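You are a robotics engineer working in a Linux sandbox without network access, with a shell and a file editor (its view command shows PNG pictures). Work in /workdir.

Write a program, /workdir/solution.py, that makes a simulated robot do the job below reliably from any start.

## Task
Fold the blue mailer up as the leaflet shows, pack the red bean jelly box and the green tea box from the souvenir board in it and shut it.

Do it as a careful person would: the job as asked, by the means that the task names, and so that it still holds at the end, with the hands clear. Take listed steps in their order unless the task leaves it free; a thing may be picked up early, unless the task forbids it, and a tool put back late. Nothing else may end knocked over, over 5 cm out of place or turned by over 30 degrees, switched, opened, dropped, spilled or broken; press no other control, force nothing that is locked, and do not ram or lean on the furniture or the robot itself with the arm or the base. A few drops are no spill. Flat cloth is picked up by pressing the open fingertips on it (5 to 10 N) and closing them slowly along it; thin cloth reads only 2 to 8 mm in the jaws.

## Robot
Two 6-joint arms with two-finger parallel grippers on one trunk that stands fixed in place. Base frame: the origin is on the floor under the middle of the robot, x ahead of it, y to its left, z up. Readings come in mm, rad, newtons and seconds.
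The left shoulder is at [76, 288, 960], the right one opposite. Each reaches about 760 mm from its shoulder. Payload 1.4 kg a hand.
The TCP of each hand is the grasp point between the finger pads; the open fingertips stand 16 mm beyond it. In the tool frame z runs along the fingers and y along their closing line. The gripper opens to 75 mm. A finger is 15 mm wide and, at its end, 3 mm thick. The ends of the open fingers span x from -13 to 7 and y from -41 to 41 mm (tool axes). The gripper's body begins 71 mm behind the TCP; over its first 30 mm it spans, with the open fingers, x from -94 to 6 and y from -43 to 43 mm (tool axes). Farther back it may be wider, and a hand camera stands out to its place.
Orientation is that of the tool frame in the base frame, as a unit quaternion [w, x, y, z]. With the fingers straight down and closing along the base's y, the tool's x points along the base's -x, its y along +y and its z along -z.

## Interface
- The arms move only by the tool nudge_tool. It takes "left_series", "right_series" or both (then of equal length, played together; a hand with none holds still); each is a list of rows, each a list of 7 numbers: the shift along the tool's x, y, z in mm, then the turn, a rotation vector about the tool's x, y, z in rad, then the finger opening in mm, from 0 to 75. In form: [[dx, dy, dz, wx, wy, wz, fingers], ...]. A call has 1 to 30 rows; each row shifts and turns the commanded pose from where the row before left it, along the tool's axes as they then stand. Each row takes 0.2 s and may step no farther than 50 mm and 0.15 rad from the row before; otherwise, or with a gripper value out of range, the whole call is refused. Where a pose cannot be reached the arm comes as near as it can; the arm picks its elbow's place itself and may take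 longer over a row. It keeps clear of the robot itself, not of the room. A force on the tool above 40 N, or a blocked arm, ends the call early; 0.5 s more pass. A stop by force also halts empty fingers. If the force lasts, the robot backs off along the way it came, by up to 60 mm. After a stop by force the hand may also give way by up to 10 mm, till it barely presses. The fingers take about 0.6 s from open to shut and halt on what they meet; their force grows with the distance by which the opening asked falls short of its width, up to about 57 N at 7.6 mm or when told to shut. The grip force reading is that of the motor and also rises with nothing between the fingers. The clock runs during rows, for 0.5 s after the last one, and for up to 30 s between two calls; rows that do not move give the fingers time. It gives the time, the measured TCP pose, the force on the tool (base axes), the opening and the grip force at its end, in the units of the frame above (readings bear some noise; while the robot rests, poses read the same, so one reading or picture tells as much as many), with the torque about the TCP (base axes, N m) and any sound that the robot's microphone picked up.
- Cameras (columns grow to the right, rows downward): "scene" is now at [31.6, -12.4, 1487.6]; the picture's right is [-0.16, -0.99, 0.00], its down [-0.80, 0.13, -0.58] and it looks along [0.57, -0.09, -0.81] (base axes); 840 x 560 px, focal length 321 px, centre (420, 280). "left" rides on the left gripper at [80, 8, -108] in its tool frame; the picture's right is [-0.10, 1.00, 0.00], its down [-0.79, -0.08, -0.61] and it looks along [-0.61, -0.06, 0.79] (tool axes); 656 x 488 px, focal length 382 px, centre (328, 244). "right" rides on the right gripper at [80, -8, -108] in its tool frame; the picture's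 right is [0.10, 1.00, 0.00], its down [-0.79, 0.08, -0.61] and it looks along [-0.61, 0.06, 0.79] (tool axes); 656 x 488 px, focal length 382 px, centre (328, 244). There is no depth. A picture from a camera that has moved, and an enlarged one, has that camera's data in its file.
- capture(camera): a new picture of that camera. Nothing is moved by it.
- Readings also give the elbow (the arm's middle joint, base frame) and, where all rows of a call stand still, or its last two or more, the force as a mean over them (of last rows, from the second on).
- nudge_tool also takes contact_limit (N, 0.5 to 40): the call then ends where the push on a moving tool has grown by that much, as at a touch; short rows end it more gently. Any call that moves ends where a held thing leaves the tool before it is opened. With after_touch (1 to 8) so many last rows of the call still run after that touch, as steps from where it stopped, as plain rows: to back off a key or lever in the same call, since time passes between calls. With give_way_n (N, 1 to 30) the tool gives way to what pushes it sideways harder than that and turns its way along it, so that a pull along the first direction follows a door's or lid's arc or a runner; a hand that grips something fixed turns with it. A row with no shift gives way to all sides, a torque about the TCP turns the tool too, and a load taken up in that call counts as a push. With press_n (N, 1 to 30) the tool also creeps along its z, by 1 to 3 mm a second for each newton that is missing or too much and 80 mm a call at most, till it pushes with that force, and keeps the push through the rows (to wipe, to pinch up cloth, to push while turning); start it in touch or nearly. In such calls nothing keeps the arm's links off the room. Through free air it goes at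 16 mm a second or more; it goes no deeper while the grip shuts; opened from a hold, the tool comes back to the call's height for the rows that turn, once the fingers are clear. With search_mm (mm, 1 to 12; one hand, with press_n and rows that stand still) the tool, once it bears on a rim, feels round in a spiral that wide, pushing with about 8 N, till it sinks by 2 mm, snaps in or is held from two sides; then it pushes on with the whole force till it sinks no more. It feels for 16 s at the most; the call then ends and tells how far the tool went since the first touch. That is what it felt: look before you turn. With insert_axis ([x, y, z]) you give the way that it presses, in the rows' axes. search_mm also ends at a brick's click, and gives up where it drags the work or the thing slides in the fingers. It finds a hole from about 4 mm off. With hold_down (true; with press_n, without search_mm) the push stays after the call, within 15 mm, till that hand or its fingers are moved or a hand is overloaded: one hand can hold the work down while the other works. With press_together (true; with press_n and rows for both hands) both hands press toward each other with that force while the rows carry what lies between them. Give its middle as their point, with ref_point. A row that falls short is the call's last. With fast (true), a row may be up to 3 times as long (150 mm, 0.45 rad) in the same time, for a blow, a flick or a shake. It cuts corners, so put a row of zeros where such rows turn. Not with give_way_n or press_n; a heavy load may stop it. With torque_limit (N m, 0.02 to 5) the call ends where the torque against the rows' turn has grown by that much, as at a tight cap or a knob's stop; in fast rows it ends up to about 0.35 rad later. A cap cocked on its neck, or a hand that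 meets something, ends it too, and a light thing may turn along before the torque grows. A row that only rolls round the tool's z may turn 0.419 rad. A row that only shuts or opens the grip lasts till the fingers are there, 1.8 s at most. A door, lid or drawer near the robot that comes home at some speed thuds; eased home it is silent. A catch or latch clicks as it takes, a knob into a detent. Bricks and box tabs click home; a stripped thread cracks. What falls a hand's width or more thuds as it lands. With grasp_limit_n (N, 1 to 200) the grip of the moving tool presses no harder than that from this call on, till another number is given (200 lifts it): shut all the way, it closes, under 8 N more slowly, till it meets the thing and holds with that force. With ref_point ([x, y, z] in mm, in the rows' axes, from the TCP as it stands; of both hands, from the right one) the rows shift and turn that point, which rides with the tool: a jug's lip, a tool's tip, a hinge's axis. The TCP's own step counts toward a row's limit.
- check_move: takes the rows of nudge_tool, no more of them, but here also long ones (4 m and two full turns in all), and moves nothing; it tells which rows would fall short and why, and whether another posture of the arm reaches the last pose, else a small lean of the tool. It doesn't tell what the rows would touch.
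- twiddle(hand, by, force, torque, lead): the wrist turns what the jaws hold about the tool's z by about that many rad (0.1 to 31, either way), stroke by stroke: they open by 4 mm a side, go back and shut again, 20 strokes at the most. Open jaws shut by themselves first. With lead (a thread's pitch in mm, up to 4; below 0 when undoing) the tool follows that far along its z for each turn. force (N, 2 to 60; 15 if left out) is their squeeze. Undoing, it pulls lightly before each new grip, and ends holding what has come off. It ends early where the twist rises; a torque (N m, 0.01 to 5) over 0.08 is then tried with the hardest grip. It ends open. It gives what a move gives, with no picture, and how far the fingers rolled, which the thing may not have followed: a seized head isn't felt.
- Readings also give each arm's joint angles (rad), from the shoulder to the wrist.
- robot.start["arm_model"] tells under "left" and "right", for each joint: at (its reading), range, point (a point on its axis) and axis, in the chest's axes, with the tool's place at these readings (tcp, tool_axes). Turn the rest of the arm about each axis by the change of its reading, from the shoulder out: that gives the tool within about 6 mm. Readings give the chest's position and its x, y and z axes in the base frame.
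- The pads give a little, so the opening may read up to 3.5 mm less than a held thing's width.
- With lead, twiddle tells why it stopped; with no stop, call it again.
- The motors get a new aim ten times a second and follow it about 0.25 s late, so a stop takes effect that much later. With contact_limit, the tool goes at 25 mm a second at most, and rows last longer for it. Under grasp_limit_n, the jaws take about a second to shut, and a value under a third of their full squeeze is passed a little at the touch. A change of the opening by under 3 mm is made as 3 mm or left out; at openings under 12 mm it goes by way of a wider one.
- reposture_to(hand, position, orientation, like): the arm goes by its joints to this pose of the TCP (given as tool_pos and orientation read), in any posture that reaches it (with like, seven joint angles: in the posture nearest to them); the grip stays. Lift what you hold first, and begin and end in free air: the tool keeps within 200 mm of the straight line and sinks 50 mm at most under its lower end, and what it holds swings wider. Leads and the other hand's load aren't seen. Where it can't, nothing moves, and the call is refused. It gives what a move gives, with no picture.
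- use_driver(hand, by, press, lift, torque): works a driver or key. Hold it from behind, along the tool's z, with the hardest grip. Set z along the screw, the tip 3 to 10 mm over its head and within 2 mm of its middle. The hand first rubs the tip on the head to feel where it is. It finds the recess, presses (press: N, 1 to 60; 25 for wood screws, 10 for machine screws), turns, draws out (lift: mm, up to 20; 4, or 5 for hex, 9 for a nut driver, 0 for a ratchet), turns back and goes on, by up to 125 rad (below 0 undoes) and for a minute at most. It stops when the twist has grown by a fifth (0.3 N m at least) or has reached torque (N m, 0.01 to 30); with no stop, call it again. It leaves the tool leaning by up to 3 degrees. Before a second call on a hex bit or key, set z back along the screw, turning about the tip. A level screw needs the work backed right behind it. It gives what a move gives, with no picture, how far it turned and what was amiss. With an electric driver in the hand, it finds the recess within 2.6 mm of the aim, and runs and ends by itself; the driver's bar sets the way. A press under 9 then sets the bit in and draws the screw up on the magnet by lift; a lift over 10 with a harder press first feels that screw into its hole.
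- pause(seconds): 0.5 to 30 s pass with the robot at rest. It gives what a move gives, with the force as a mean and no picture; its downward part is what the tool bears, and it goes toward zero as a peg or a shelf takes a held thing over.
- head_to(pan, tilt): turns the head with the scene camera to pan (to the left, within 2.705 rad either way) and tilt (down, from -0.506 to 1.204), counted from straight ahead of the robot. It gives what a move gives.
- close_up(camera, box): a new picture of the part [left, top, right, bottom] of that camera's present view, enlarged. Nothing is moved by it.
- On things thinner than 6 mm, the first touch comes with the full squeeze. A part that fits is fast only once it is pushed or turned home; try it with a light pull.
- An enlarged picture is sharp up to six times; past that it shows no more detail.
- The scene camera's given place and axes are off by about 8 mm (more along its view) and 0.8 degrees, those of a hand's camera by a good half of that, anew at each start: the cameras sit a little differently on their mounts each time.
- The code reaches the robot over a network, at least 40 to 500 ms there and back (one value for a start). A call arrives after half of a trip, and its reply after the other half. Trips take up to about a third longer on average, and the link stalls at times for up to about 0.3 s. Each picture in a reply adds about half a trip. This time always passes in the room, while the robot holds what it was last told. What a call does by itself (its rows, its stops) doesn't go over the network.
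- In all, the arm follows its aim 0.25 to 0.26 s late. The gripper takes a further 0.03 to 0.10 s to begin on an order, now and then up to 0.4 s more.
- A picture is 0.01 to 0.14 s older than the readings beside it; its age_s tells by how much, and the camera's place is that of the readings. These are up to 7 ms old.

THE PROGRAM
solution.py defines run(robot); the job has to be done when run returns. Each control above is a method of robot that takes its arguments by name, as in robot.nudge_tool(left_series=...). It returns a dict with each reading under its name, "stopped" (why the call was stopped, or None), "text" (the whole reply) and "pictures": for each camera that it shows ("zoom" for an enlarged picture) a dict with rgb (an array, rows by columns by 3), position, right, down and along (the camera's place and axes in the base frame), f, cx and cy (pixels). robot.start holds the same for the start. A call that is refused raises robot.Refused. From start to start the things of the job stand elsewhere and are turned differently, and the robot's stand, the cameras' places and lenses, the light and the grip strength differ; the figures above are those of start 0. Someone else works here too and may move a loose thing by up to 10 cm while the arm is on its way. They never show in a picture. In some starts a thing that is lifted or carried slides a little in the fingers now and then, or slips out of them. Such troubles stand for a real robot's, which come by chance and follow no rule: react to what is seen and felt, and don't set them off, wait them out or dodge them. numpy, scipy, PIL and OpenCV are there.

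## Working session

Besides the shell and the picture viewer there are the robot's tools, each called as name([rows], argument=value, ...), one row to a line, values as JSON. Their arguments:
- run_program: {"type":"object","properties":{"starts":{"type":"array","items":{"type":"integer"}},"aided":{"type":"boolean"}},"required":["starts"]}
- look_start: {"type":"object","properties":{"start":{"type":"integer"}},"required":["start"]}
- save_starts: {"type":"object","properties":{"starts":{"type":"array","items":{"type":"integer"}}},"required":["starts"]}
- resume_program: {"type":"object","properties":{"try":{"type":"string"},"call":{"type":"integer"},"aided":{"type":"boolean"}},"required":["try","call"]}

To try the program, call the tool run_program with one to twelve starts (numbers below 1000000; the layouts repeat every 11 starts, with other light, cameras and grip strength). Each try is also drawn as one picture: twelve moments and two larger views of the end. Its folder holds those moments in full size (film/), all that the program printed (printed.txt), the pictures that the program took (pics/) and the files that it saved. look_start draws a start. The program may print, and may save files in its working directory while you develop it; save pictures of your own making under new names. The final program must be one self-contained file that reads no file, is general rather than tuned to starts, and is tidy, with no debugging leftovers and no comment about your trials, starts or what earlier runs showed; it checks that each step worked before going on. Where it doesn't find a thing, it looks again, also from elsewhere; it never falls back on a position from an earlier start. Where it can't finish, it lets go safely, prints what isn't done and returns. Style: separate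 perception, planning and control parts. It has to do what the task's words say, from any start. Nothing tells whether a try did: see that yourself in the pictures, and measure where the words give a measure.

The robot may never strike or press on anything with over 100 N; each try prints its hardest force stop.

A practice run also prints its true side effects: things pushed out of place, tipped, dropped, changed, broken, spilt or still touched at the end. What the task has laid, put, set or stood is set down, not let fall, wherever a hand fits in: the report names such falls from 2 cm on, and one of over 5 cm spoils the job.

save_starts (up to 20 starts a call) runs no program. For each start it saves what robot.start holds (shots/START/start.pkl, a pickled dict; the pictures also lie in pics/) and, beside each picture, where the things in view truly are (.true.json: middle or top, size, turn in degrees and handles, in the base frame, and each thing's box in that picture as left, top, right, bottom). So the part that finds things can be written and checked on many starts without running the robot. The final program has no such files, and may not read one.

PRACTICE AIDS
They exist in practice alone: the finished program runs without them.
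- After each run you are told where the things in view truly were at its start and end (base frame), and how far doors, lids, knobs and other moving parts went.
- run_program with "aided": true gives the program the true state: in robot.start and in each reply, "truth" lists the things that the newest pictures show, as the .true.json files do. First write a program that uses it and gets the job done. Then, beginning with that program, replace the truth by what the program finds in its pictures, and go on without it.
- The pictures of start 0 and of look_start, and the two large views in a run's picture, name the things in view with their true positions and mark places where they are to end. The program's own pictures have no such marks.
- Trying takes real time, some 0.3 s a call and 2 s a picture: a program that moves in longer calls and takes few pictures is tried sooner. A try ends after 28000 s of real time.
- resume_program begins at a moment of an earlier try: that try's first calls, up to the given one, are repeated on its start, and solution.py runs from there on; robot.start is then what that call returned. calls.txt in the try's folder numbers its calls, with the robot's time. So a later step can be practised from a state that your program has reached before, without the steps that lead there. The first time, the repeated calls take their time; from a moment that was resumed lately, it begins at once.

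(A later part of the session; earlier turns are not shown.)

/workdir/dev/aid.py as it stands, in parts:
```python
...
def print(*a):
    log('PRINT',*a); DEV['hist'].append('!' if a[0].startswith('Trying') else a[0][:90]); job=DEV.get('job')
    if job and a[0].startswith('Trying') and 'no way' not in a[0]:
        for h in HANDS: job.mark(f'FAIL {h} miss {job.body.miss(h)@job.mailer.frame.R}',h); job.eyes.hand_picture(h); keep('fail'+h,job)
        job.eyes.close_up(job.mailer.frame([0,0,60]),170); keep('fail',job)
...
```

```bash
cd /workdir && cat src/55_planner.py
```

```text
SET = 0.6                   # the share of a bend that a crease keeps when it is held for a while
RAISE, PACK = "raise the flap ", "pack the "
OVERBEND = 148
UPRIGHT = 88
TUCK_BENT = {"lid": 14, "tuck": 65}
BERTH = 29                  # how far from the mailer's middle each box is to lie
PLACES = {"front": (-60, -30, 30, 60), "tuck": (-40, 0, 40), "wing": (0,), "fear": (0,)}       # for the jaws, along a crease
# How a side wall is rolled: angles of its three creases, the fingertip's radius, the tool's angle, opening and push.
ROLL = np.array([(50, 0, 0, 52, 65, 0, 0), (70, 8, 8, 52, 68, 20, 1), (90, 12, 10, 52, 72, 45, 2),
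                 (90, 40, 12, 53, 75, 62, 2), (90, 68, 12, 54, 76, 72, 2), (90, 92, 14, 54, 78, 70, 3),
                 (90, 95, 30, 55, 82, 61, 4), (90, 95, 48, 56, 86, 49, 5), (90, 95, 62, 57, 90, 35, 5)])
# Stations: where before the robot (x, y, turn) both arms get at the mailer best, and what may be tried round them.
FACING, BROADSIDE, ASLANT = (420, 130, -28), (410, 100, -89), (405, 120, -62)
DETOURS = np.array(list(product(range(-45, 106, 15), range(-150, 201, 25), range(-28, 29, 7))))
DETOUR_SCALE = np.array([50, 90, 14])


def cheapest(routes):
    return min(routes, key=lambda route: route.cost, default=NO_ROUTE)


class Straddles:
    """The ways to set the jaws across a flap: places along its crease, leans in its plane, and either finger inside."""

    def __init__(self, name, places, leans):
        self.name = name
        self.along, self.lean, self.flip = np.array(list(product(places, leans, SIDES)), float).T
        self.axes = np.array([turn(Z, lean) @ axes_from(-Y, y=Z * flip) for lean, flip in zip(self.lean, self.flip)])
        self.corner = TIP - np.outer(np.sign(self.axes[:, 1, 0].round(3)), X) * FINGER_EDGE
        self.cost = (self.lean / 15) ** 2

    def stop(self, mailer, radius, angle, tool, grip, push=NO_PUSH, inner=0.0, under=0.0):
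        """The fingertips' leading corner, `inner` towards the inner finger, lies at a radius and angle from the crease.

        The tool stands as if it held the flap at the angle `tool`.
        """
        return Stop(mailer.around(self.name, self.along, radius, angle, under),
                    mailer.crease(self.name).R @ turn(X, tool) @ self.axes, mailer.card(without=[self.name]),
                    grip, push, self.corner + np.outer(self.flip, Y) * inner)

    def astride(self, mailer, radius, angle, tool):
        """Two stops that bring the open jaws down over the edge of a flap, which may lie aslant between them."""
        slant = (LENGTH[self.name] - radius) * math.sin(math.radians(tool - angle))
        stop = self.stop(mailer, radius, angle, tool, round(abs(slant)) + 17, NO_PUSH, slant / 2)
        return [stop._replace(at=stop.at + Z * (LENGTH[self.name] - radius + 10)), stop]


def poke(mailer, name, along, angle, radius, under=5.0, force=0.0):
    """The stop at which the shut fingertips push a panel, which stands at an angle, square to its face."""
    shape = mailer.bent({name: angle})
    push = shape.crease(name).R @ turn(X, angle) @ Z * force
    shape = shape.loaded(name, shape.around(name, along, radius, angle), push)
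    return Stop(shape.around(name, along, radius, angle, under), ANY_AXES, shape.card(), 0, push, BALL)


class Planner:
    """Lists, for each thing that is done to a mailer `m`, the routes by which the hands can do it."""

    def __init__(self, room, arms, tries):
        self.room, self.arms, self.tries = room, arms, tries

    # Routes for either hand, and what the other hand does meanwhile.

    def held_routes(self, stops, cost):
        return [self.room.held_route(arm, stops, cost) for arm in self.arms.values()]

    def free_routes(self, stops):
        return [self.room.route(arm, stops) for arm in self.arms.values()]

    def with_holder(self, m, route, stops, spots, force=15):
        """Adds the other hand, pressing on one of the spots (x, y, cost), to a route."""
        if not math.isfinite(route.cost):
            return route
        solid, card = arm_solid(self.arms[route.hand], route.aims), swept(stops)
        points = [m.frame([x, y, RIM_HEIGHT if abs(x) == RIM else CARD + 4]) for x, y, _ in spots]
        holds = [self.room.press(self.arms[OTHER[route.hand]], point, force, card, solid) for point in points]
        costs = [hold.cost + spot[2] for hold, spot in zip(holds, spots)]
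        return route._replace(cost=route.cost + min(costs), hold=holds[np.argmin(costs)].aims)

    def poke_routes(self, m, stops, spots):
        return [self.with_holder(m, route, stops, spots) for route in self.free_routes(stops)]

    def with_rim_held(self, m, stops, cost, side):
        return [self.with_holder(m, route, stops, [(side * RIM, y, abs(y) / 20) for y in (20, 0, -20)], 13)
                for route in self.held_routes(stops, cost)]

    def with_front_held(self, m, route, stops, places=(-65, -45, -25, 25, 45, 65), force=12):
        """Adds the other hand, holding the front wall upright and down, to a route."""
        if not math.isfinite(route.cost):
            return route
        ways = Straddles("front", places, range(-60, 61, 10))
        now = m.angles["front"]
        points = swept(stops).points
        card = Card(points[m.frame.local(points)[:, 1] > -50], {})
        holds = ways.astride(m, 35, now, 85)
        holds += [ways.stop(m, 35, UPRIGHT, 85, 0), ways.stop(m, 35, UPRIGHT, UPRIGHT, 0, -Z * force)._replace(card=card)]
        holds += ways.astride(m, 35, max(now, 55), 85)[::-1]
        hold = self.room.held_route(self.arms[OTHER[route.hand]], holds, ways.cost / 8 + np.abs(ways.along) / 20,
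                                    arm_solid(self.arms[route.hand], route.aims))
        return route._replace(cost=route.cost + hold.cost, hold=hold.aims)

    # Where the mailer should stand, and how it gets there.

    def awkwardness(self, m, frames, spare):
        """Costs for the mailer's standing over the table's edge or close to other things."""
        overhang = np.array([max(0, spare - 5 - self.room.support(frame(OUTLINES["floor"]))) for frame in frames])
        gaps = self.room.clearances(m, frames)
        return np.where(gaps < spare / 2, np.inf, (overhang / 8) ** 2 + (np.maximum(0, 1.5 * spare - gaps) / 7) ** 2)

    def better_way(self, m, step, cost):
        """The way to a place near the step's station at which it costs clearly less, or None."""
        frames = [Frame([x, y, self.room.table], turn(Z, yaw)) for x, y, yaw in step.station + DETOURS]
        detours = DETOURS / DETOUR_SCALE
        costs = (detours ** 2).sum(1) + self.awkwardness(m, frames, 22)
        best, best_way, planned = cost - 2, None, 0
        while costs.min() + 4 < min(best, 40) and planned < (12 if best_way else 30):
            k = np.argmin(costs)
            detour, way = self.room.slide_way(m, frames[k])
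            if way:
                total = costs[k] + detour + cheapest(step.routes(m.moved(frames[k]), *step.arguments)).cost
                best, best_way = min((best, best_way), (total, way), key=lambda plan: plan[0])
            planned += 1 if way else 0.3
            costs[np.linalg.norm(detours - detours[k], axis=1) < 0.55] = np.inf
        return best_way

    def slide_routes(self, m, name, frames):
        ways = Straddles(name, PLACES[name.rstrip("LR")], range(-45, 46, 15))
        now, r = m.angles[name], LENGTH[name] - 22
        routes = []
        for first, last in sorted({(max(now, a), max(now, b)) for a in (42, 62, 80) for b in (42, 65, 88)}):
            stops = ways.astride(m, r, now, first)
            stops += [ways.stop(m.moved(frame), r, angle, angle, 0, -Z * 2)
                      for frame, angle in zip(frames, np.linspace(first, last, len(frames)))]
            stops += ways.astride(m.moved(frames[-1]), r, max(now, rest_angle(max(first, last))), last)[::-1]
            cost = ways.cost / 2 + (first - now) ** 2 / 300 + (last - now) / 30 + np.linalg.norm(PANELS[name].hinge) / 40
            routes += self.held_routes(stops, cost)
        return routes

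    def slide_route(self, m, way):
        """The route that slides the mailer along a way, or as much of it as one hold allows, and where it ends."""
        plans = []
        for frames, fine in ((way[::3], 0), (way[:13:2], 12), (way[:7], 24)):
            route = cheapest(route for name in m.handles() for route in self.slide_routes(m, name, frames))
            plans.append((route.cost + fine, route, frames[-1]))
            if route.cost < 15:
                break
        return min(plans, key=lambda plan: plan[0])[1:]

    def next_handle(self, m):
        """The flat flap that is best raised for sliding the mailer by it."""
        def cost(name):
            if name in m.handles() or m.crease(name).R[2, 2] < 0.99:
                return math.inf
            return cheapest(self.prise_routes(m, name)).cost + HANDLES[name] + 4 * self.tries[RAISE + name]

        return min(HANDLES, key=cost)

    # The front and back walls and their ears.

    def prise_routes(self, m, name):
        ways = Straddles(name, PLACES[name.rstrip("LR")], range(-36, 37, 12))
        grip = min(75, LENGTH[name] + 10)
        push = -Z * 27 - m.crease(name).R[:, 1] * 4
        tried = self.tries[RAISE + name]
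        dip = (-3.2, -4.7, -2.5, -6)[tried % 4]
        stops = [ways.stop(m, -7, 0, 90 + dip, grip, -Z * 2, grip / 2 + 1.5, -CARD / 2)]
        stops += [ways.stop(m, -7, 0, 90 + roll, grip - 7, push, grip / 2 - 1, -CARD / 2) for roll in (dip, 7, 16, 28, 42)]
        cost = 2 * ways.cost + (tried > 1) * 4 * (ways.along != np.take(np.unique(ways.along), tried, mode="wrap"))
        return self.held_routes(stops, np.where([self.room.support(spot) > 5 for spot in stops[0].point], cost, np.inf))

    def lift_routes(self, m):
        ways = Straddles("tuck", PLACES["tuck"], range(-45, 46, 15))
        back, lid, tuck = (m.angles[name] for name in ("back", "lid", "tuck"))
        spots = [(x, y, -y / 30) for x in (-60, 0, 60) for y in (-40, -20)]
        routes = []
        for first, top in product((45, 70), (135, 125, 115)):
            stops = ways.astride(m, 36, tuck, max(tuck, first - back - lid))
            for angle, tool in np.linspace((back, max(back + lid + tuck, first)), (top, top - 10), 8):
                shape = m.bent({"back": angle, "lid": lid if angle == back else 0})
                bend = tool - angle - shape.angles["lid"]
                stops.append(ways.stop(shape, 36, bend, bend, 0, shape.panels["lid"].R[:, 1] * 6 * (angle > back)))
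            stops += [ways.stop(m.bent({"back": angle}), 36, -10, -10, 0) for angle in (0.85 * top, 0.7 * top)]
            stops += ways.astride(m.bent({"back": SET * top, "lid": 0}), 36, 3, -5)[::-1]
            cost = ways.cost / 2 + np.abs(ways.along) / 20 + (first - 45) / 15 + (135 - top) / 5
            routes += [self.with_holder(m, route, stops, spots) for route in self.held_routes(stops, cost)]
        return routes

    def front_routes(self, m):
        ways = Straddles("front", PLACES["front"], range(-36, 37, 12))
        now, top, r = m.angles["front"], 140, LENGTH["front"] - 16
        routes = []
        for first, turned in sorted({(max(now, a), b) for a in (40, 52, 64) for b in (130, 118)}):
            stops = ways.astride(m, r, now, first)
            stops += [ways.stop(m, r, angle, angle, 0, -Z * 3) for angle in np.linspace(first, turned, 6)]
            stops += [ways.stop(m, r, turned + (top - turned) * share, turned, 0, -Z * push, inner)
                      for share, push, inner in ((0.3, 4, -1), (0.65, 5, -3), (1, 7, -4))]
            stops += [ways.stop(m, r, top, turned, 20, NO_PUSH, -10, under) for under in (10, 75)]
            routes += self.held_routes(stops, ways.cost + (first - now) ** 2 / 400 + (130 - turned) / 4)
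        return routes

    def back_routes(self, m):
        now, routes = m.angles["back"], []
        places = [(now, 115, 30), (now, 115, 12)]
        places += [(angle, r, 5, 2.5) for angle, r in zip(np.linspace(now + 5, 130, 4), (115, 115, 110, 90))]
        places += [(OVERBEND, 55, 5, 4), (120, 80, 8), (100, 100, 8), (88, 120, 16)]
        for x in (-55, 0, 55):
            spots = [(side * far, y, abs(side * far - x) / 30)
                     for side in SIDES for far, y in ((115, -30), (140, -44), (185, -38))]
            routes += self.poke_routes(m, [poke(m, "back", x, *place) for place in places], spots)
        return routes

    def true_routes(self, m, name):
        now, routes = m.angles[name], []
        for x, r in product((-70, 70), (52, 100) if name == "back" else (52,)):
            places = [(now, r, 25), (now, r, 10), ((now + 92) / 2, r, 5, 1), (92, r, 4, 330 / r), (88, r, 8), (85, r, 16)]
            stops = [poke(m, name, x, *place) for place in places]
            routes += self.poke_routes(m, stops, [(-50, 0, 0), (0, 0, 0), (50, 0, 0)])
        return routes

    def sweep_routes(self, m, name, to, rest):
        now, r = m.angles[name], LENGTH[name] - 10
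        way, up = np.sign(to - now), np.sign(m.crease(name).R[2, 0])
        stops = [poke(m, name, -14 * up, now, radius, way * 14) for radius in (r + 25, r)]
        stops += [poke(m, name, up * np.interp(angle, (0, 90), (-13, -6)), angle, r, way * 5, way * strength(name) / r)
                  for angle in np.linspace(now + way * 8, to, 2 + int(abs(to - now) / 25))]
        stops += [poke(m, name, 0, angle, r, way * under) for angle, under in (((to + rest) / 2, 8), (rest, 18))]
        return self.poke_routes(m, stops, [(-PANELS[name].outward[0] * x, 0, x / 100) for x in (0, 30, 60)])

    # The side walls.

    def raise_routes(self, m, side):
        places = [(16, radius, radius * math.tan(math.radians(16)) - 8) for radius in (150, 114)]
        places += [(angle, 120, 5, 1) for angle in (16, 35, 55, 75, 95)] + [(75, 120, 8), (52, 120, 16)]
        stops = [poke(m, "outer" + SUFFIX[side], 35 * side, *place) for place in places]
        return [self.with_front_held(m, route, stops, (-25 * side, -45 * side), 0) for route in self.free_routes(stops)]

    def roll_routes(self, m, side):
        outer, top, inner = (part + SUFFIX[side] for part in ("outer", "top", "inner"))
        ways = Straddles(inner, (-25, -12, 0, 12, 25), range(-48, 49, 8))
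        now = [m.angles[name] for name in (outer, top, inner)]

        def stop(wall, strip, flap, radius, tool, grip, force=0, under=2):
            shape = m.bent({outer: wall, top: strip, "front": UPRIGHT})
            push = (shape.crease(inner).R @ turn(X, flap) @ Z if flap < 30 else -Z) * force
            return ways.stop(shape, radius, flap, tool - wall - strip, grip, push, grip / 2 + 1, under)

        curl, curls = now[1] + now[2], ROLL[:, 1] + ROLL[:, 2]
        if curl < 45:
            stops = [stop(*now, 52, 66, 0, under=under) for under in (30, 12)]
            stops += [stop(*row) for row in ROLL[ROLL[:, 0] + curls > sum(now) + 15]]
        else:
            radius, tool, grip = (np.interp(curl, curls, ROLL[:, k]) for k in (3, 4, 5))
            stops = [stop(wall, *now[1:], radius, tool - 0.8 * (90 - wall), min(grip + 6, 75), under=5)
                     for wall in np.linspace(now[0], 90, 3)]
            stops.insert(0, stops[0]._replace(at=stops[0].at + Z * curl / 2.5))
            stops += [stop(*row) for row in ROLL[curls > curl + 10]]
        stops += [stop(90, 90, 90, radius, 90, 30, under=10) for radius in (56, -20)]
        routes = self.held_routes(stops, ways.cost / 4 + np.abs(ways.along) / 25)
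        if m.angles["outer" + SUFFIX[-side]] > 80:
            spots = [(-side * x, y, 0) for x in (30, 55, RIM) for y in (-25, 0)]
            return [self.with_holder(m, route, stops, spots, 12) for route in routes]
        return [self.with_front_held(m, route, stops) for route in routes]

    # The boxes.

    def berth(self, m, good, loose, packed):
        """Where in the mailer a box is to lie: beside the other one, or on it if that leaves no room."""
        if not packed:
            def cost(x):
                return sum(min(50, cheapest(self.pack_routes(m, box, (x if box is good else -x, 4, CARD))).cost)
                           for box in loose if box)

            return min(BERTH, -BERTH, key=cost), 4, CARD
        (other,) = packed
        side = -np.sign(other[:, 0].mean())
        x = max(BERTH, (side * other[:, 0]).max() + good.size[1] / 2 + 10)
        return (side * x, 4, CARD) if x + good.size[1] / 2 < 70 else (other[:, 0].mean(), 4, other[:, 2].max())

    def pack_routes(self, m, good, berth):
        holds = product((-12, 0, 12), range(-48, 49, 6), range(-20, 21, 10), (-8, 0, 8), SIDES, SIDES)
        along, lean, skew, tilt, flip, end = np.array(list(holds)).T
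        axes = turns(X, tilt) @ turns(Z, skew) @ turns(Y, lean + 180) @ turns(Z, 90 + 90 * flip)
        corner = TIP - np.outer(np.sign(axes[:, 2, 0].round(3)), X) * FINGER_EDGE - np.outer(np.abs(tilt) / 3, -Z)
        there = m.frame.R @ turns(Z, 90 * end)
        width = good.size[1]
        wide, lift = (width + 14, 90) if m.holds(good.frame.p) else (75, 60)

        def stop(foot, R, height, grip):
            return Stop(foot + along[:, None] * R[..., 0] + Z * (5 + height), R @ axes, m.card(), grip, NO_PUSH, corner)

        stops = [stop(good.frame.p, good.frame.R, height, grip) for height, grip in ((45, wide), (0, wide), (lift, width))]
        stops += [stop(m.frame(berth - Y * short), there, height, width + wider)
                  for short, height, wider in ((45, 92, 0), (5, 88, 0), (3, 30, 0), (0, 0, 0), (0, 0, 9), (0, 80, 9))]
        cost = (lean / 30) ** 2 + np.abs(along) / 10 + (skew / 10) ** 2 + np.abs(tilt) / 4
        bare = Room(self.room.table)
        bare.slack = self.room.slack

        def with_carry(arm):
            route = bare.held_route(arm, stops, cost)
            if not math.isfinite(route.cost):
                return route
            taken, lifted, gate = (aim.pose for aim in route.aims[1:4])
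            carry, _ = self.room.carry_way(arm, lifted, gate, m.card(), NOTHING, taken.local(good.skin()))
            return route._replace(cost=route.cost + carry / 15)

        return [with_carry(arm) for arm in self.arms.values()]

    # The lid.

    def open_routes(self, m):
        lid, tuck, routes = m.angles["lid"], m.angles["tuck"], []
        for side, tool in product(SIDES, (55, 35)):
            ways = Straddles("tuck", (side * 10, side * 30), range(-45, 46, 15))
            first = min(tuck, tool - lid)
            stops = ways.astride(m, 38, tuck, first)
            stops += [ways.stop(m.bent({"lid": a}), 38, b, b, 0) for a, b in np.linspace((lid, first), (-12, 15), 5)]
            stops += ways.astride(m.bent({"lid": 0}), 38, max(tuck, 5), 10)[::-1]
            routes += self.with_rim_held(m, stops, ways.cost / 4 + (55 - tool) / 8, side)
        return routes

    def wing_routes(self, m, name, to, rest):
        now, r = m.angles[name], LENGTH[name] - 10
        low = -16 * np.sign(m.crease(name).R[2, 0])
        stops = [poke(m, name, low, now, radius, 14) for radius in (r + 25, r)]
        stops += [poke(m, name, low, angle, r, 5, 1.8) for angle in np.linspace(now + 8, to, 2 + int((to - now) / 25))]
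        stops += [poke(m, name, low, angle, r, under) for angle, under in ((0.8 * to, 8), (rest, 18))]
        return [self.with_front_held(m, route, stops) for route in self.free_routes(stops)]

    def bend_routes(self, m):
        lid, tuck, routes = m.angles["lid"], m.angles["tuck"], []
        for side, tool in product(SIDES, (55, 42)):
            ways = Straddles("tuck", (side * 10, side * 30), range(-45, 46, 15))
            stops = ways.astride(m, 38, tuck, tuck)
            stops += [ways.stop(m.bent({"lid": a}), 38, b, b, 0)
                      for a, b in [*np.linspace((lid, tuck), (tool - 103, 103), 4), (tool - 56, 56)]]
            for ahead, bend, force, under in ((0, 58, 0, 4), (13, 70, 3, 2), (19, 85, 4, 2), (24, 100, 4, 2),
                                              (28, 112, 4, 2), (15, 66, 0, 10)):
                shape = m.bent({"lid": tool - 58 + ahead, "tuck": bend})
                stops.append(ways.stop(shape, 38, bend, 58 - ahead, 28, shape.panels["tuck"].R[:, 2] * force, -14, under))
            stops += [stops[-1]._replace(at=stops[-1].at + Z * 30)]
            routes += self.with_rim_held(m, stops, ways.cost / 4 + (55 - tool) / 8, side)
        route = cheapest(routes)
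        if math.isfinite(route.cost):           # the bent flap will bar the front wall, by which the mailer is slid
            route = route._replace(cost=route.cost + min(30, cheapest(self.tuck_routes(m.bent(TUCK_BENT))).cost))
        return [route]

    def tuck_routes(self, m):
        def stop(lid, tuck, slack, force=0, under=2, radius=35):
            shape = m.bent({"lid": lid, "tuck": tuck})
            _, y, z = turn(X, tuck) @ Y * radius + Y * 36
            grip, tool = min(75, math.hypot(y, z) + slack), max(least - lid, math.degrees(math.atan2(z, y)) - 90)
            return ways.stop(shape, radius, tuck, tool, grip, shape.panels["tuck"].R[:, 2] * force, grip / 2, under)

        now, routes = (m.angles["lid"], m.angles["tuck"]), []
        for side, least in product(SIDES, (-20, -8)):
            ways = Straddles("tuck", (side * 20, side * 40), range(-45, 46, 15))
            first = stop(*now, 16, 0, 6)
            stops = [first._replace(at=first.at + Z * 25), first]
            stops += [stop(a, b, 8, 3) for a, b in np.linspace(now, (45, 112), 4)[1:]]
            stops += [stop(57, 112, 6, 3), stop(68, 110, 6, 3), stop(74, 108, 6, 3, radius=30), stop(71, 104, 14, radius=30)]
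            stops += [stops[-1]._replace(at=stops[-1].at + Z * 35)]
            routes += self.with_rim_held(m, stops, ways.cost / 2 + (20 + least) / 10, side)
        return routes

    def shut_routes(self, m):
        stops = [poke(m, "lid", 0, m.angles["lid"], 90, under) for under in (25, 10)]
        stops += [poke(m.bent({"tuck": 90}), "lid", 0, 90, 90, under) for under in (5, 30)]
        return self.free_routes(stops)
```

```bash
cd /workdir && python - <<'E'
from PIL import Image, ImageDraw
ids=[443,476,492,527,552,577,602,617,633,679,701,747,770,819,844,880]
W=400
im=Image.new('RGB',(W*4,300*4))
for k,i in enumerate(ids):
    p=Image.open(f'runs/090_start2000/pics/{i}_zoom.png').convert('RGB'); 
    if k==0: print(p.size)
    p.thumbnail((W,300)); ImageDraw.Draw(p).text((3,3),str(i),fill=(255,255,0))
    im.paste(p,((k%4)*W,(k//4)*300))
im.save('/tmp/m2000.png')
E
```

```text
(840, 560)
```

View /tmp/m2000.png

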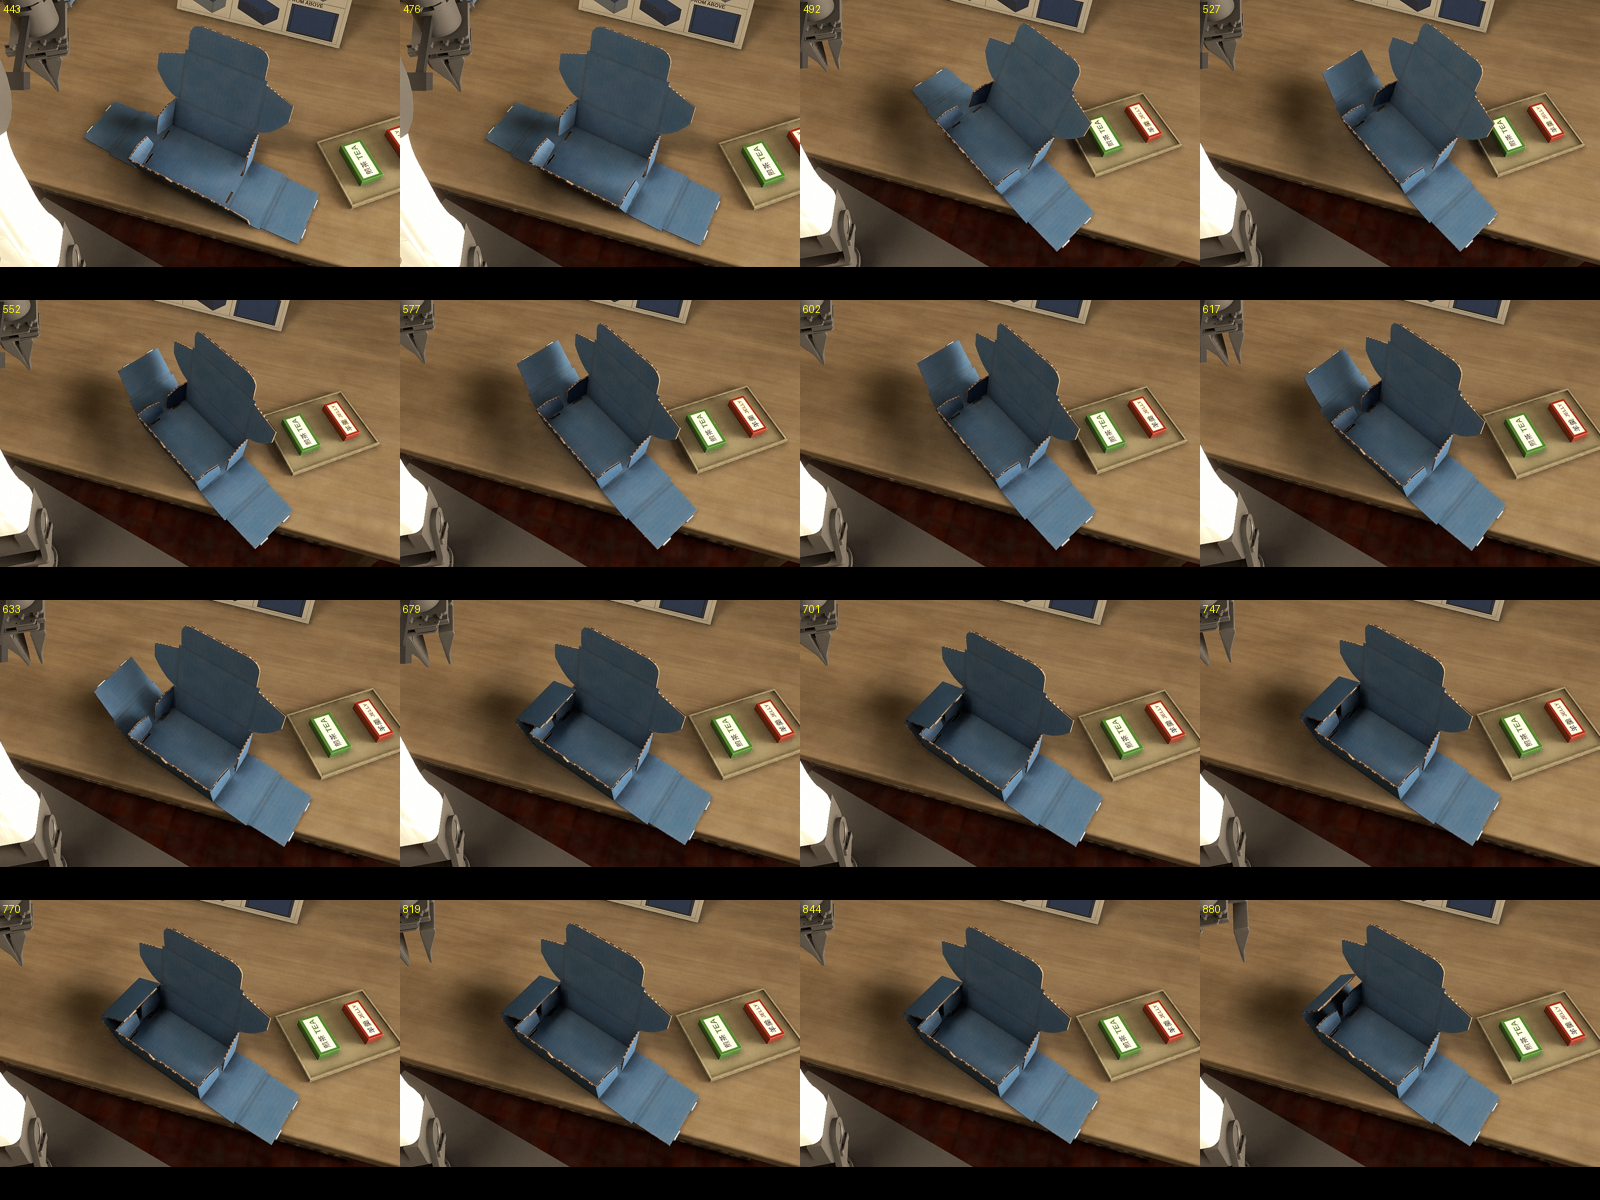

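```bash
cd /workdir && ls dev | tr '\n' ' '; echo; sed -n 1,80p runs/089_start77/log.txt | cut -c1-260
```

```text
aid.py aid_088.py cal.py cal1.py cal2.py cal3.py cal_0.pkl cal_1.pkl cal_10.pkl calx.py ck.py cmp.py data.py dbg.py draw.py e1.py e10.py e11.py e12.py e13.py e14.py e15.py e16.py e17.py e18.py e19.py e2.py e20.py e21.py e22.py e23.py e24.py e25.py e26.py e27.py e28.py e29.py e3.py e30.py e31.py e32.py e33.py e34.py e35.py e4.py e40.py e41.py e42.py e43.py e44.py e45.py e5.py e6.py e7.py e8.py e9.py fail.py fr1.py gds.py geo.py job_ctx5.py job_ctx7a.py job_ctx7b.py job_ctx7c.py job_ctx8a.py job_ctx9a.py job_ctx9b.py kp.py last.sh lg.py lib0.py lift_pinch.py lint.py lk.py mk.sh mock.py mockall.sh mon.sh mont.py ob.py ob2.py off.py ops.py show.py sol_088.py sol_090.py src_ctx10a src_ctx11a src_ctx12a src_ctx13a src_ctx14a src_ctx15a sub.py tail.py tip1.py top.py trk.py util.py why.py 
{'stopped': 'None', 'text': 'time_s: 5.9\nleft_tool_pos: [28', 'time_s': '5.9', 'chest position': '[0.2, -0.1, 960.0]', 'chest axes': '[[1.0, 0.0, 0.0], [0.0, 1.0, 0', 'head pan, tilt': '[-0.222, 1.037]', 'truth': "[{'name': 'blue mailer', 'cent", 'pictures': 
READY [6.6 2.2 4. ] [0. 0. 0.] 0.64 91.9
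GOOD red (array([ 500.4, -258.3]), 65, array([82.9, 34.1, 20.8])) err [-1.4 -0.1 -1. ]
GOOD gre (array([ 589.1, -300.9]), 65, array([74.8, 39.9, 20.5])) err [-1.3 -1.7 -0.5]
SAW #59 0.88 x=448 y=124 yaw=-73 
STEP raise the flap front: left 3.9 3.9 #59 t=92
  prise #71 [-57 -89   0] g68/0 F26,5
  prise #72 [-57 -88   0] g66/16 F27,4
  prise #73 [-58 -77  23] g61/0 F18,4
  prise #74 [-56 -69  40] g75/0 F5,3
SAW #78 0.82 front=11 
STEP raise the flap front: left 4.1 4.1 #78 t=132
  prise #90 [-57 -89  -3] g68/0 F27,4
  prise #91 [-56 -88  -2] g66/16 F28,5
  prise #92 [-55 -76  23] g59/5 F18,5
  prise #93 [-56 -72  37] g75/0 F3,4
SAW #97 0.82 front=28 
STEP raise the flap tuck: left inf inf #97 t=172
  SLIDE [465. 130.] -28 via [457. 127.] -51
  take #104 [ -65 -103   17] g29/0 F3,4
  take #105 [ -63 -102   18] g14/6 F2,4
  take #106 [-60 -76  42] g3/26 F2,5
  slide #107 [  6 -76  44] g3/25 F2,4
  slide #111 [ -61 -112   48] g29/0 F6,4
SAW #115 0.90 x=486 y=155 yaw=-30 
STEP raise the flap tuck: left 5.1 5.1 #115 t=205
  prise #127 [-39 258  -2] g62/3 F26,5
  prise #128 [-39 258  -1] g61/15 F25,4
  prise #129 [-39 247  19] g55/6 F27,4
  prise #130 [-43 245  39] g75/0 F4,4
SAW #134 0.90 tuck=17 y=151 
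STEP lift the lid: left 8.5 8.5 #134 t=235
  SLIDE [450. 105.] -14 via [467. 128.] -22
  take #138 [ 59 -95  23] g22/0 F5,2
  take #139 [ 63 -87  32] g3/57 F2,2
  take #140 [ 63 -87  32] g3/57 F2,2
  slide #141 [  78 -124   32] g3/57 F6,3
  slide #143 [  60 -119   40] g22/0 F5,2
SAW #147 0.93 fearR=-3 front=33 x=452 y=108 yaw=-14 
STEP lift the lid: left 5.1 5.1 #147 t=273
  take #159 [  5 277  14] g28/0 F4,14
  take #160 [  7 276  13] g14/0 F2,15
  take #161 [  8 265  33] g2/57 F8,15
  lift_lid #162 [  6 193 193] g2/56 F7,17
  lift_lid #163 [  6 -55 197] g2/57 F11,16
  lift_lid #164 [  7 -54 189] g2/57 F6,14
  lift_lid #166 [-11 119 239] g20/0 F3,15
SAW #172 0.92 back=65 tuck=4 
STEP fold up the front wall: left 6.2 6.2 #172 t=336
  take #179 [ -24 -105   32] g25/0 F8,4
  take #180 [-23 -97  38] g4/57 F4,5
  take #181 [-24 -79  51] g2/57 F8,5
  fold_fron #182 [-22 -27  55] g2/57 F8,4
  fold_fron #183 [-22 -10  41] g4/9 F11,4
  overbend 8N after 0 #184 [-22 -10  40] g4/10 F11,5
  overbend 10N after 139 #185 [-22  -8  38] g4/11 F14,4
  overbend 13N after 141 #186 [-23  -7  36] g5/8 F14,4
  overbend 16N after 144 #187 [-23  -5  34] g5/9 F17,4
  overbend 16N after 146 #188 [-23  -5  32] g5/11 F17,4
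  overbend 15N after 148 #189 [-23  -5  32] g5/11 F15,6
  overbend 14N after 148 #190 [-23  -4  32] g6/11 F15,5
  overbend 13N after 148 #191 [-23  -5  32] g6/12 F14,5
  fold_fron #192 [-23 -57  90] g20/0 F2,5
SAW #197 0.89 back=61 front=73 x=464 y=136 ERR fearL+7
STEP fold up the back wall: left 5.6 5.6 #197 t=385
  fold_back #209 [ 58 120  97] g0/38 F12,17
  fold_back #210 [60  0 56] g0/38 F9,17
  overbend 8N after 0 #211 [60  2 50] g0/39 F10,16
  overbend 10N after 139 #212 [59  5 42] g0/38 F10,16
  overbend 13N after 142 #213 [58  6 39] g0/38 F11,16
  overbend 16N after 144 #214 [58  4 38] g0/39 F14,17
  overbend 16N after 146 #215 [58  4 36] g0/38 F14,16
  overbend 15N after 148 #216 [58  4 35] g0/39 F13,16
  overbend 14N after 148 #217 [59  4 36] g0/39 F12,16
  overbend 13N after 148 #218 [59  4 36] g0/39 F12,16
  fold_back #219 [ 56  73 122] g0/39 F9,17
SAW #227 0.86 back=89 bearL=-13 bearR=-13 fearL=-4 
STEP fold in the ear bearL: left inf inf #227 t=448
  SLIDE [425. 100.] -89 via [444. 118.] -52
  take #234 [-61 -60  61] g17/2 F11,4
```

```bash
cd /workdir && cat dev/aid.py dev/e44.py dev/tail.py dev/mk.sh; cat src/20_mailer.py
```

```text
# ---- dev helpers
import pickle, sys, os, types, time, glob, traceback
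np.set_printoptions(precision=1, suppress=True, linewidth=200)
TRUTH={}; FRESH=[]; DEV=dict(G=Frame(),cap=2600,marks=True,hist=[],t0=time.time()); LAST={}
SHORT={'front wall':'front','back wall':'back','lid':'lid','tuck flap':'tuck'}
for w,s in (('left','L'),('right','R')):
    SHORT.update({w+' front ear':'fear'+s,w+' back ear':'bear'+s,w+' outer wall':'outer'+s,w+' wall top':'top'+s,w+' inner wall':'inner'+s,w+' lid wing':'wing'+s})
_print=print
def log(*a):
    with open('log.txt','a') as f: _print(*a,file=f)
def print(*a):
    log('PRINT',*a); DEV['hist'].append('!' if a[0].startswith('Trying') else a[0][:90]); job=DEV.get('job')
    if job and a[0].startswith('Trying') and 'no way' not in a[0]:
        for h in HANDS: job.mark(f'FAIL {h} miss {job.body.miss(h)@job.mailer.frame.R}',h); job.eyes.hand_picture(h); keep('fail'+h,job)
        job.eyes.close_up(job.mailer.frame([0,0,60]),170); keep('fail',job)
class Halt(BaseException): pass
class Counted:
    def __init__(s,robot,n=0): s._r=robot; s.n=n; s.start=robot.start; s.Refused=robot.Refused; s.see(robot.start)
    def see(s,r):
        if r.get('truth'):
            FRESH[:]=[t['name'].replace('blue mailer ','') for t in r['truth']]
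            for n,t in zip(FRESH,r['truth']): TRUTH[n]=t
        s.t=max([s.__dict__.get('t',0)]+[v for k,v in r.items() if k.startswith('time') and isinstance(v,float)])
        if s.n==2: log({k:str(v)[:30] for k,v in r.items() if 'left' not in k and 'right' not in k})
    def __getattr__(s,k):
        f=getattr(s._r,k)
        def g(**kw):
            try: r=f(**kw)
            except s.Refused as e: log('  REFUSED',s.n,k,str(e)[:200]); raise
            s.n+=1; s.see(r)
            for key in r:
                if 'out of reach' in key: log('  SHORT',s.n,key,str(r[key])[:160])
            if r.get('heard'): log('  SOUND',s.n,r['heard'])
            if r.get('stopped'): log('  STOP',s.n,str(r['stopped'])[:90])
            return r
        return g
def which_start(): return int(os.getcwd().rsplit('start',1)[1].split('_')[0])
def yaw_of(F): return math.degrees(math.atan2(F.R[1,0],F.R[0,0]))
def truth_mailer():
    t=TRUTH['blue mailer']; M=Frame(np.array(t['centre'])-[0,0,1.5],turn(Z,t['yaw']))
    A=[(SHORT[n],TRUTH[n]) for n in FRESH if n in SHORT and PANELS[SHORT[n]].parent=='floor']
    if len(A)>1:
        a=np.array([PANELS[n].hinge for n,_ in A]+[(0,0)]); w=np.array([p['pivot'][:2] for _,p in A]+[t['centre'][:2]])
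        za=(a-a.mean(0))@[1,1j]; zw=(w-w.mean(0))@[1,1j]; R=turn(Z,np.degrees(np.angle((zw*za.conj()).sum())))
        M=Frame([*(w.mean(0)-R[:2,:2]@a.mean(0)),M.p[2]],R)
    return Mailer(DEV['G']@M,{SHORT[n]:TRUTH[n]['now'] for n in TRUTH if n in SHORT})
def true_good(n):
    t=TRUTH[n]; return Good(n,DEV['G']@Frame(np.array(t['centre'])-Z*t['size'][2]/2,turn(Z,t['yaw'])),t['size'])
def state(tag):
    t=TRUTH['blue mailer']; now={SHORT[n]:TRUTH[n]['now'] for n in FRESH if n in SHORT}
    now.update(x=t['centre'][0],y=t['centre'][1],yaw=t['yaw'],tilt=t.get('tilt',0))
    for n in GOODS:
        if n in TRUTH: now.update({n[0]+k:v for k,v in zip('xyzwt',[*TRUTH[n]['centre'],TRUTH[n]['yaw'],TRUTH[n].get('tilt',0)])})
    ch={k:v for k,v in now.items() if abs(v-LAST.get(k,0))>1.4}; LAST.update(ch)
    log(tag,' '.join(f"{k}={v:.0f}" for k,v in sorted(ch.items())))
def _mark(self,tag,hand=None,name=None,pic=False):
    b=self.body; r=b.robot
    if tag.startswith('STEP'):
        log(tag,f'#{r.n} t={r.t:.0f}'); w=tag[5:].split(':')[0].split(); DEV['hist'].append(w[0][:4]+'-'+(w[-1] if w[-1] not in('wall','box','flap','in','upright') else w[2][:5])); return
    if not hand: return log(' ',tag)
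    tag=f"  {tag} #{r.n} {self.mailer.frame.local(b.pose(hand)(TIP)).round().astype(int)} g{b.opening(hand):.0f}/{b.reply[hand+'_grasp_force']:.0f} F{np.linalg.norm(b.reply[hand+'_force']):.0f},{np.linalg.norm(b.reply[OTHER[hand]+'_force']):.0f}"
    if not (DEV['marks'] or 'FAIL' in tag) or not TRUTH: return log(tag)
    r.capture(camera=hand); seen=set(FRESH)
    if pic: self.eyes.close_up(self.mailer.frame([0,0,60]),170)
    elif name and not any(SHORT.get(n)==name for n in seen): r.capture(camera='scene')
    FRESH[:]=seen|set(FRESH)
    state(tag)
Skills.mark=_mark
_slide=Planner.slide_route
def _s(self,m,way):
    log(f'  SLIDE {way[-1].p[:2]} {yaw_of(way[-1]):.0f} via {way[9].p[:2].round()} {yaw_of(way[9]):.0f}'); DEV['hist'][-1]='~'; return _slide(self,m,way)
Planner.slide_route=_s
_awk=Planner.awkwardness
def _aw(self,*a):
    r=_awk(self,*a); f=sys._getframe(1)
    if f.f_code.co_name=='attempt': L=f.f_locals; L['self'].mark("STEP %s: %s %.1f %.1f" % (L['step'].what,L['route'].hand,L['route'].cost,L['route'].cost+r[0]))
    return r
Planner.awkwardness=_aw
def _moved(hand,f):
    job=f.f_locals.get('self')
    if isinstance(job,Skills) and f.f_code.co_name not in ('end','let_go','hold_for'):
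        L=f.f_locals; job.mark(f.f_code.co_name[:9]+(f" {L['force']:.0f}N after {148-L.get('lack',148):.0f}" if 'force' in L else ''),hand)
_move=Body.move
def _mv(self,aims,*a,**k): _move(self,aims,*a,**k); _moved(list(aims)[0],sys._getframe(1))
Body.move=_mv
_follow=Body.follow
def _fo(self,hand,aims,**k):
    for aim in aims: _follow(self,hand,[aim],**k); _moved(hand,sys._getframe(1))
Body.follow=_fo
_settle=Body.settle
def _se(self,hand,within=1.5,rounds=4,most=14):
    seq=[]
    for _ in range(rounds):
        seq.append(self.miss(hand).round().astype(int)); _settle(self,hand,within,1,math.inf)
    d=self.drives[hand]
    if rounds==4 and np.linalg.norm(self.miss(hand))>7: log('  UNSETTLED',hand,*seq,self.miss(hand).round().astype(int),'trim',np.degrees(d.trim),'lag',np.degrees(d.command-self.joints(hand)),'q',np.degrees(d.q).round())
    _settle(self,hand,within,0,most)
Body.settle=_se
_pinit=Picture.__init__
def _pi(self,shot): _pinit(self,shot); DEV['pic']=(self,shot['rgb'])
Picture.__init__=_pi
def packed():
    pic,raw=DEV['pic']; return dict(p=pic.camera.p,R=pic.camera.R,f=pic.f,centre=pic.centre,hidden=cv2.imencode('.png',pic.hidden)[1],png=cv2.imencode('.png',raw)[1])
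def flat(m): return (m.frame.p.copy(),m.frame.R,dict(m.angles))
def keep(kind,job,**more):
    n=job.body.robot.n
    pickle.dump(dict(pic=packed(),n=n,true=flat(truth_mailer()) if TRUTH else None,seen=flat(job.mailer),fresh=[SHORT.get(x,x) for x in FRESH],latched=set(job.latched),
        goods={g:(true_good(g).frame.p,true_good(g).frame.R,true_good(g).size) for g in GOODS if g in TRUTH},last=DEV['hist'][-1:],outline=job.room.outline)|more,open(f'{kind}_{n:04d}.pkl','wb'))
def wrap(cls,name,after):
    f=getattr(cls,name)
    def g(self,*a): r=f(self,*a); after(self,r,*a); return r
    setattr(cls,name,g)
SAW={}
def _vm(self,r,likely,frame):
    m,share=r; keep('look',DEV['job'],guess=flat(likely[0].moved(frame)),seen=flat(m))
    now=dict(m.angles,x=m.frame.p[0],y=m.frame.p[1],yaw=yaw_of(m.frame)); ch={k:v for k,v in now.items() if abs(v-SAW.get(k,0))>2.5}; SAW.update(ch); err=''
    if TRUTH:
        T=truth_mailer(); e=np.r_[T.frame.local(m.frame.p)[:2],np.degrees(to_rotvec(m.frame.R@T.frame.R.T)[2]),[m.angles[n]-T.angles[n] for n in NAMES[1:]]]
        err=' '.join(f"{n}{v:+.0f}" for n,v in zip(['x','y','yaw']+NAMES[1:],e) if abs(v)>{'x':2.5,'y':2.5,'yaw':1,'top':15,'inn':15}.get(n[:3],6) and (n in('x','y','yaw') or n in [SHORT.get(x) for x in FRESH]))
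    log(f'SAW #{self.body.robot.n} {share:.2f}',' '.join(f"{k}={v:.0f}" for k,v in sorted(ch.items())),'ERR '*bool(err)+err)
wrap(Eyes,'view_of_mailer',_vm)
def _fg(self,g,name,*a):
    keep('goods',DEV['job']); log('GOOD',name[:3],g and (g.frame.p[:2],round(yaw_of(g.frame)),g.size),'err',g and name in TRUTH and g.frame.p-true_good(name).frame.p)
wrap(Eyes,'find_good',_fg)
def _uh(self,r,hand,g): keep('under',DEV['job'],good=(g.name,g.frame.p,g.frame.R,g.size),ok=r)
wrap(Eyes,'is_under_hand',_uh)
wrap(Job,'look',lambda self,r:checkpoint(self))
def _mod():
    m=types.ModuleType(__name__); m.__dict__.update(globals()); sys.modules['<run_path>']=m
def checkpoint(job):
    _mod(); r=job.body.robot; job.body.robot=None; job.body.reply={k:v for k,v in job.body.reply.items() if k!='pictures'}; rgb=job.eyes.whole.rgb; job.eyes.whole.rgb=None
    pickle.dump((job,TRUTH,DEV['G']),open(f'ck_{r.n}.pkl','wb')); job.body.robot=r; job.eyes.whole.rgb=rgb
    if r.t>DEV['cap']: raise Halt
def resume(robot,run,n):
    _mod(); job,T,DEV['G']=pickle.load(open(glob.glob(f'/workdir/runs/{run}*/ck_{n}.pkl')[0],'rb')); job.body.robot=Counted(robot,n); DEV['job']=job
    if robot.start.get('truth'): TRUTH.update(T|TRUTH)
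    return job
_ready=get_ready
def get_ready(eyes,hands):
    M=truth_mailer().frame if TRUTH else None
    job=DEV['job']=_ready(eyes,hands)
    if M:
        M2=truth_mailer().frame; DEV['G']=job.mailer.frame@M2.inverse(); log('READY',job.mailer.frame.p-M2.p,M2.p-M.p,round(yaw_of(DEV['G']),2),eyes.body.robot.t)
    return job
_main=run
def run(robot): _main(Counted(robot))
TRIES=5
DEV['marks']=False

_run=run
def run(robot):
    try: _run(robot); _print('DONE',end=' ')
    except BaseException as e:
        _print('EXC',repr(e)[:200],[(f.name,f.lineno) for f in traceback.extract_tb(e.__traceback__)][2:])
    _print(' '.join(DEV['hist']),f'cpu {time.process_time():.0f} wall {time.time()-DEV["t0"]:.0f}')
#!/bin/bash
cd /workdir; cat src/[1-8]*.py dev/aid.py "$@" dev/tail.py > solution.py; python -m py_compile solution.py
# ---------------------------------------------------------------------------
# Model of the mailer. Its frame: origin on the table under the middle of the
# floor panel, y towards the lid. Side +1 is the right one (x > 0).
# Panels: floor, front, back, lid, tuck (flap), and on each side fear and bear
# (front and back ear), outer, top and inner (the side wall) and the lid's wing.
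# ---------------------------------------------------------------------------
CARD = 3.0                  # its thickness
SPRING = 13.0               # how far a crease bends before it gives way
RAISED = 14.0               # beyond this angle a flap can be pinched
RIM, RIM_HEIGHT = 90, 73    # where a fingertip rests on a rolled side wall
# The flaps by which the mailer can be slid, with what each costs to raise.
HANDLES = {"front": 0, "tuck": 6, "wingL": 14, "wingR": 14, "fearL": 20, "fearR": 20}
SIDES = (1, -1)
SUFFIX = {1: "R", -1: "L"}
Panel = namedtuple("Panel", "parent hinge outward outline")
Card = namedtuple("Card", "points sheets")          # the mailer as an obstacle: points on it, and its panels' frames


def _cut():
    def mirrored(points):
        return [(-x, y) for x, y in points][::-1]

    corner = [(56 + 22 * math.cos(a), 269 + 22 * math.sin(a)) for a in np.linspace(0, math.pi / 2, 5)]
    notch = [(-11 * math.cos(a), -122 + 11 * math.sin(a)) for a in np.linspace(0, math.pi, 7)]
    ear = [(90.5, 60), (139, 60), (142.7, 64), (142.7, 104), (118, 118), (90.5, 120)]
    wing = [(83, 125), (93, 127), (103, 131.5), (113, 139.5), (124, 151.5), (138.4, 171), (138.4, 206), (83, 225.5)]
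    cut = {
        "floor": Panel(None, (0, 0), (0, 1), [(-93.4, -56.5), (93.4, -56.5), (93.4, 56.5), (-93.4, 56.5)]),
        "front": Panel("floor", (0, -56.5), (0, -1), [(-90.5, -122), *notch, (90.5, -122), (90.5, -56.5), (-90.5, -56.5)]),
        "back": Panel("floor", (0, 56.5), (0, 1), [(-90.5, 56.5), (90.5, 56.5), (90.5, 122), (-90.5, 122)]),
        "lid": Panel("back", (0, 121.5), (0, 1), [(-83, 122), (83, 122), (83, 232.3), (-83, 232.3)]),
        "tuck": Panel("lid", (0, 231), (0, 1), [(-78, 232.3), (78, 232.3), *corner, *mirrored(corner)]),
    }
    for side in SIDES:
        s = SUFFIX[side]
        for name, parent, (x, y), outline in (
                ("fear", "front", (89.7, -84), [(x, -y) for x, y in ear][::-1]),
                ("bear", "back", (89.7, 84), ear),
                ("outer", "floor", (93.4, 0), [(93.4, -58), (159, -58), (159, 58), (93.4, 58)]),
                ("top", "outer" + s, (158.2, 0), [(159, -54.2), (164.9, -54), (164.9, 54), (159, 54.2)]),
                ("inner", "top" + s, (164.9, 0), [(164.9, -54), (228.5, -51.2), (228.5, 51.2), (164.9, 54)]),
                ("wing", "lid", (82, 188), wing)):
            cut[name + s] = Panel(parent, (side * x, y), (side, 0), outline if side > 0 else mirrored(outline))
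    return cut


PANELS = _cut()
NAMES = list(PANELS)
OUTLINES = {name: np.c_[panel.outline, np.zeros(len(panel.outline))] for name, panel in PANELS.items()}
LENGTH = {name: max(np.subtract(panel.outline, panel.hinge) @ panel.outward) for name, panel in PANELS.items()}
SLOTS = [[(side * 86.4 + dx, y + dy) for dx, dy in ((-2.3, -12), (-2.3, 12), (2.3, 12), (2.3, -12))]
         for side in SIDES for y in (30, -30)]


def inside(outline, points):
    """Which of the points lie inside an outline, seen along z."""
    a = np.asarray(outline, float)[:, None]
    b = np.roll(a, -1, 0)
    x, y = points[None, :, 0], points[None, :, 1]
    crossing = (b[..., 0] - a[..., 0]) * (y - a[..., 1]) / (b[..., 1] - a[..., 1] + 1e-12) + a[..., 0]
    return (((a[..., 1] > y) != (b[..., 1] > y)) & (x < crossing)).sum(0) % 2 == 1


def _edge_samples(step=5.0):
    """Rows of: panel, x, y, outward normal x, y, whether another panel joins there."""
    rows = []
    for k, (name, panel) in enumerate(PANELS.items()):
        for ring in [panel.outline] + (SLOTS if name == "floor" else []):
            for a, b in zip(np.array(ring), np.roll(ring, -1, 0)):
                count = max(1, round(np.linalg.norm(b - a) / step))
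                normal = unit([b[1] - a[1], a[0] - b[0]])
                points = a + np.outer((np.arange(count) + 0.5) / count, b - a)
                joined = np.any([inside(p.outline, points + 0.8 * normal) for p in PANELS.values()], 0)
                rows += [(k, *p, *normal, j and ring is panel.outline) for p, j in zip(points, joined)]
    return np.array(rows)


EDGES = _edge_samples()


def _surface_samples(step=14.0):
    samples = {}
    for k, (name, panel) in enumerate(PANELS.items()):
        low, high = np.min(panel.outline, 0), np.max(panel.outline, 0)
        grid = np.mgrid[low[0] + step:high[0] - 5:step, low[1] + step:high[1] - 5:step].reshape(2, -1).T
        points = np.vstack([grid[inside(panel.outline, grid)], EDGES[EDGES[:, 0] == k, 1:3][::2]])
        samples[name] = np.c_[points, np.zeros(len(points))]
    return samples


SURFACES = _surface_samples()


def rest_angle(top):
    """Where a crease comes to rest after it has been bent this far."""
    return 0.6 * (top - 13)


def strength(name):
    """The moment (N mm) under which a crease gives way; it has bent by SPRING degrees by then."""
    return 1.1 * np.ptp(np.array(PANELS[name].outline) @ np.abs(PANELS[name].outward[::-1]))


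class Mailer:
    """The mailer as it stands: its frame and the angle of each crease (0 is flat)."""

    def __init__(self, frame, angles=None):
        self.frame = frame
        self.angles = {name: 0.0 for name in NAMES[1:]} | (angles or {})
        self.panels = {"floor": frame @ Frame([0, 0, CARD / 2])}      # a panel's own z is 0 inside the card
        for name in NAMES[1:]:
            parent, hinge, outward, _ = PANELS[name]
            R = turn([outward[1], -outward[0], 0], self.angles[name])
            self.panels[name] = self.panels[parent] @ Frame().turned(R, np.array([*hinge, 0]))

    def bent(self, angles):
        return Mailer(self.frame, self.angles | angles)

    def loaded(self, name, point, force):
        """The shape while a force on a panel strains the free creases that carry it."""
        angles = {}
        while (name := PANELS[name].parent) != "floor":
            crease = self.crease(name)
            if name == "lid" or self.angles["outerL"] < 80 and self.angles["outerR"] < 80:
                angles[name] = self.angles[name] + SPRING * cross(point - crease.p, force) @ crease.R[:, 0] / strength(name)
        return self.bent(angles)

    def moved(self, frame):
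        return Mailer(frame, self.angles)

    def handles(self):
        """The flaps that stand up far enough from a flat panel to be pinched."""
        return [name for name in HANDLES if self.angles[name] > RAISED and self.crease(name).R[2, 2] > 0.99]

    def holds(self, point):
        return inside(PANELS["floor"].outline, self.frame.local([point]))[0]

    def outlines(self):
        return [frame(OUTLINES[name]) for name, frame in self.panels.items()]

    def screens(self, eye, point):
        """The outlines of the panels whose planes pass between an eye and a point."""
        return [frame(OUTLINES[name]) for name, frame in self.panels.items()
                if frame.local(eye)[2] * frame.local(point)[2] < 0]

    def card(self, without=()):
        sheets = {name: frame for name, frame in self.panels.items() if name not in without}
        return Card(np.vstack([frame(SURFACES[name]) for name, frame in sheets.items()]), sheets)

    def crease(self, name):
        """A crease's frame: its panel turns about x, and lies along y while it is flat."""
        parent, hinge, outward, _ = PANELS[name]
        return self.panels[parent] @ Frame([*hinge, 0], axes_from(Z, y=np.array([*outward, 0.0])))

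    def around(self, name, along, radius, angle, under=0.0):
        """The point at a radius and angle from a crease, `along` it, and `under` a panel standing at that angle."""
        return self.crease(name)(np.multiply.outer(along, X) + turn(X, angle) @ [0, radius, -under])
```

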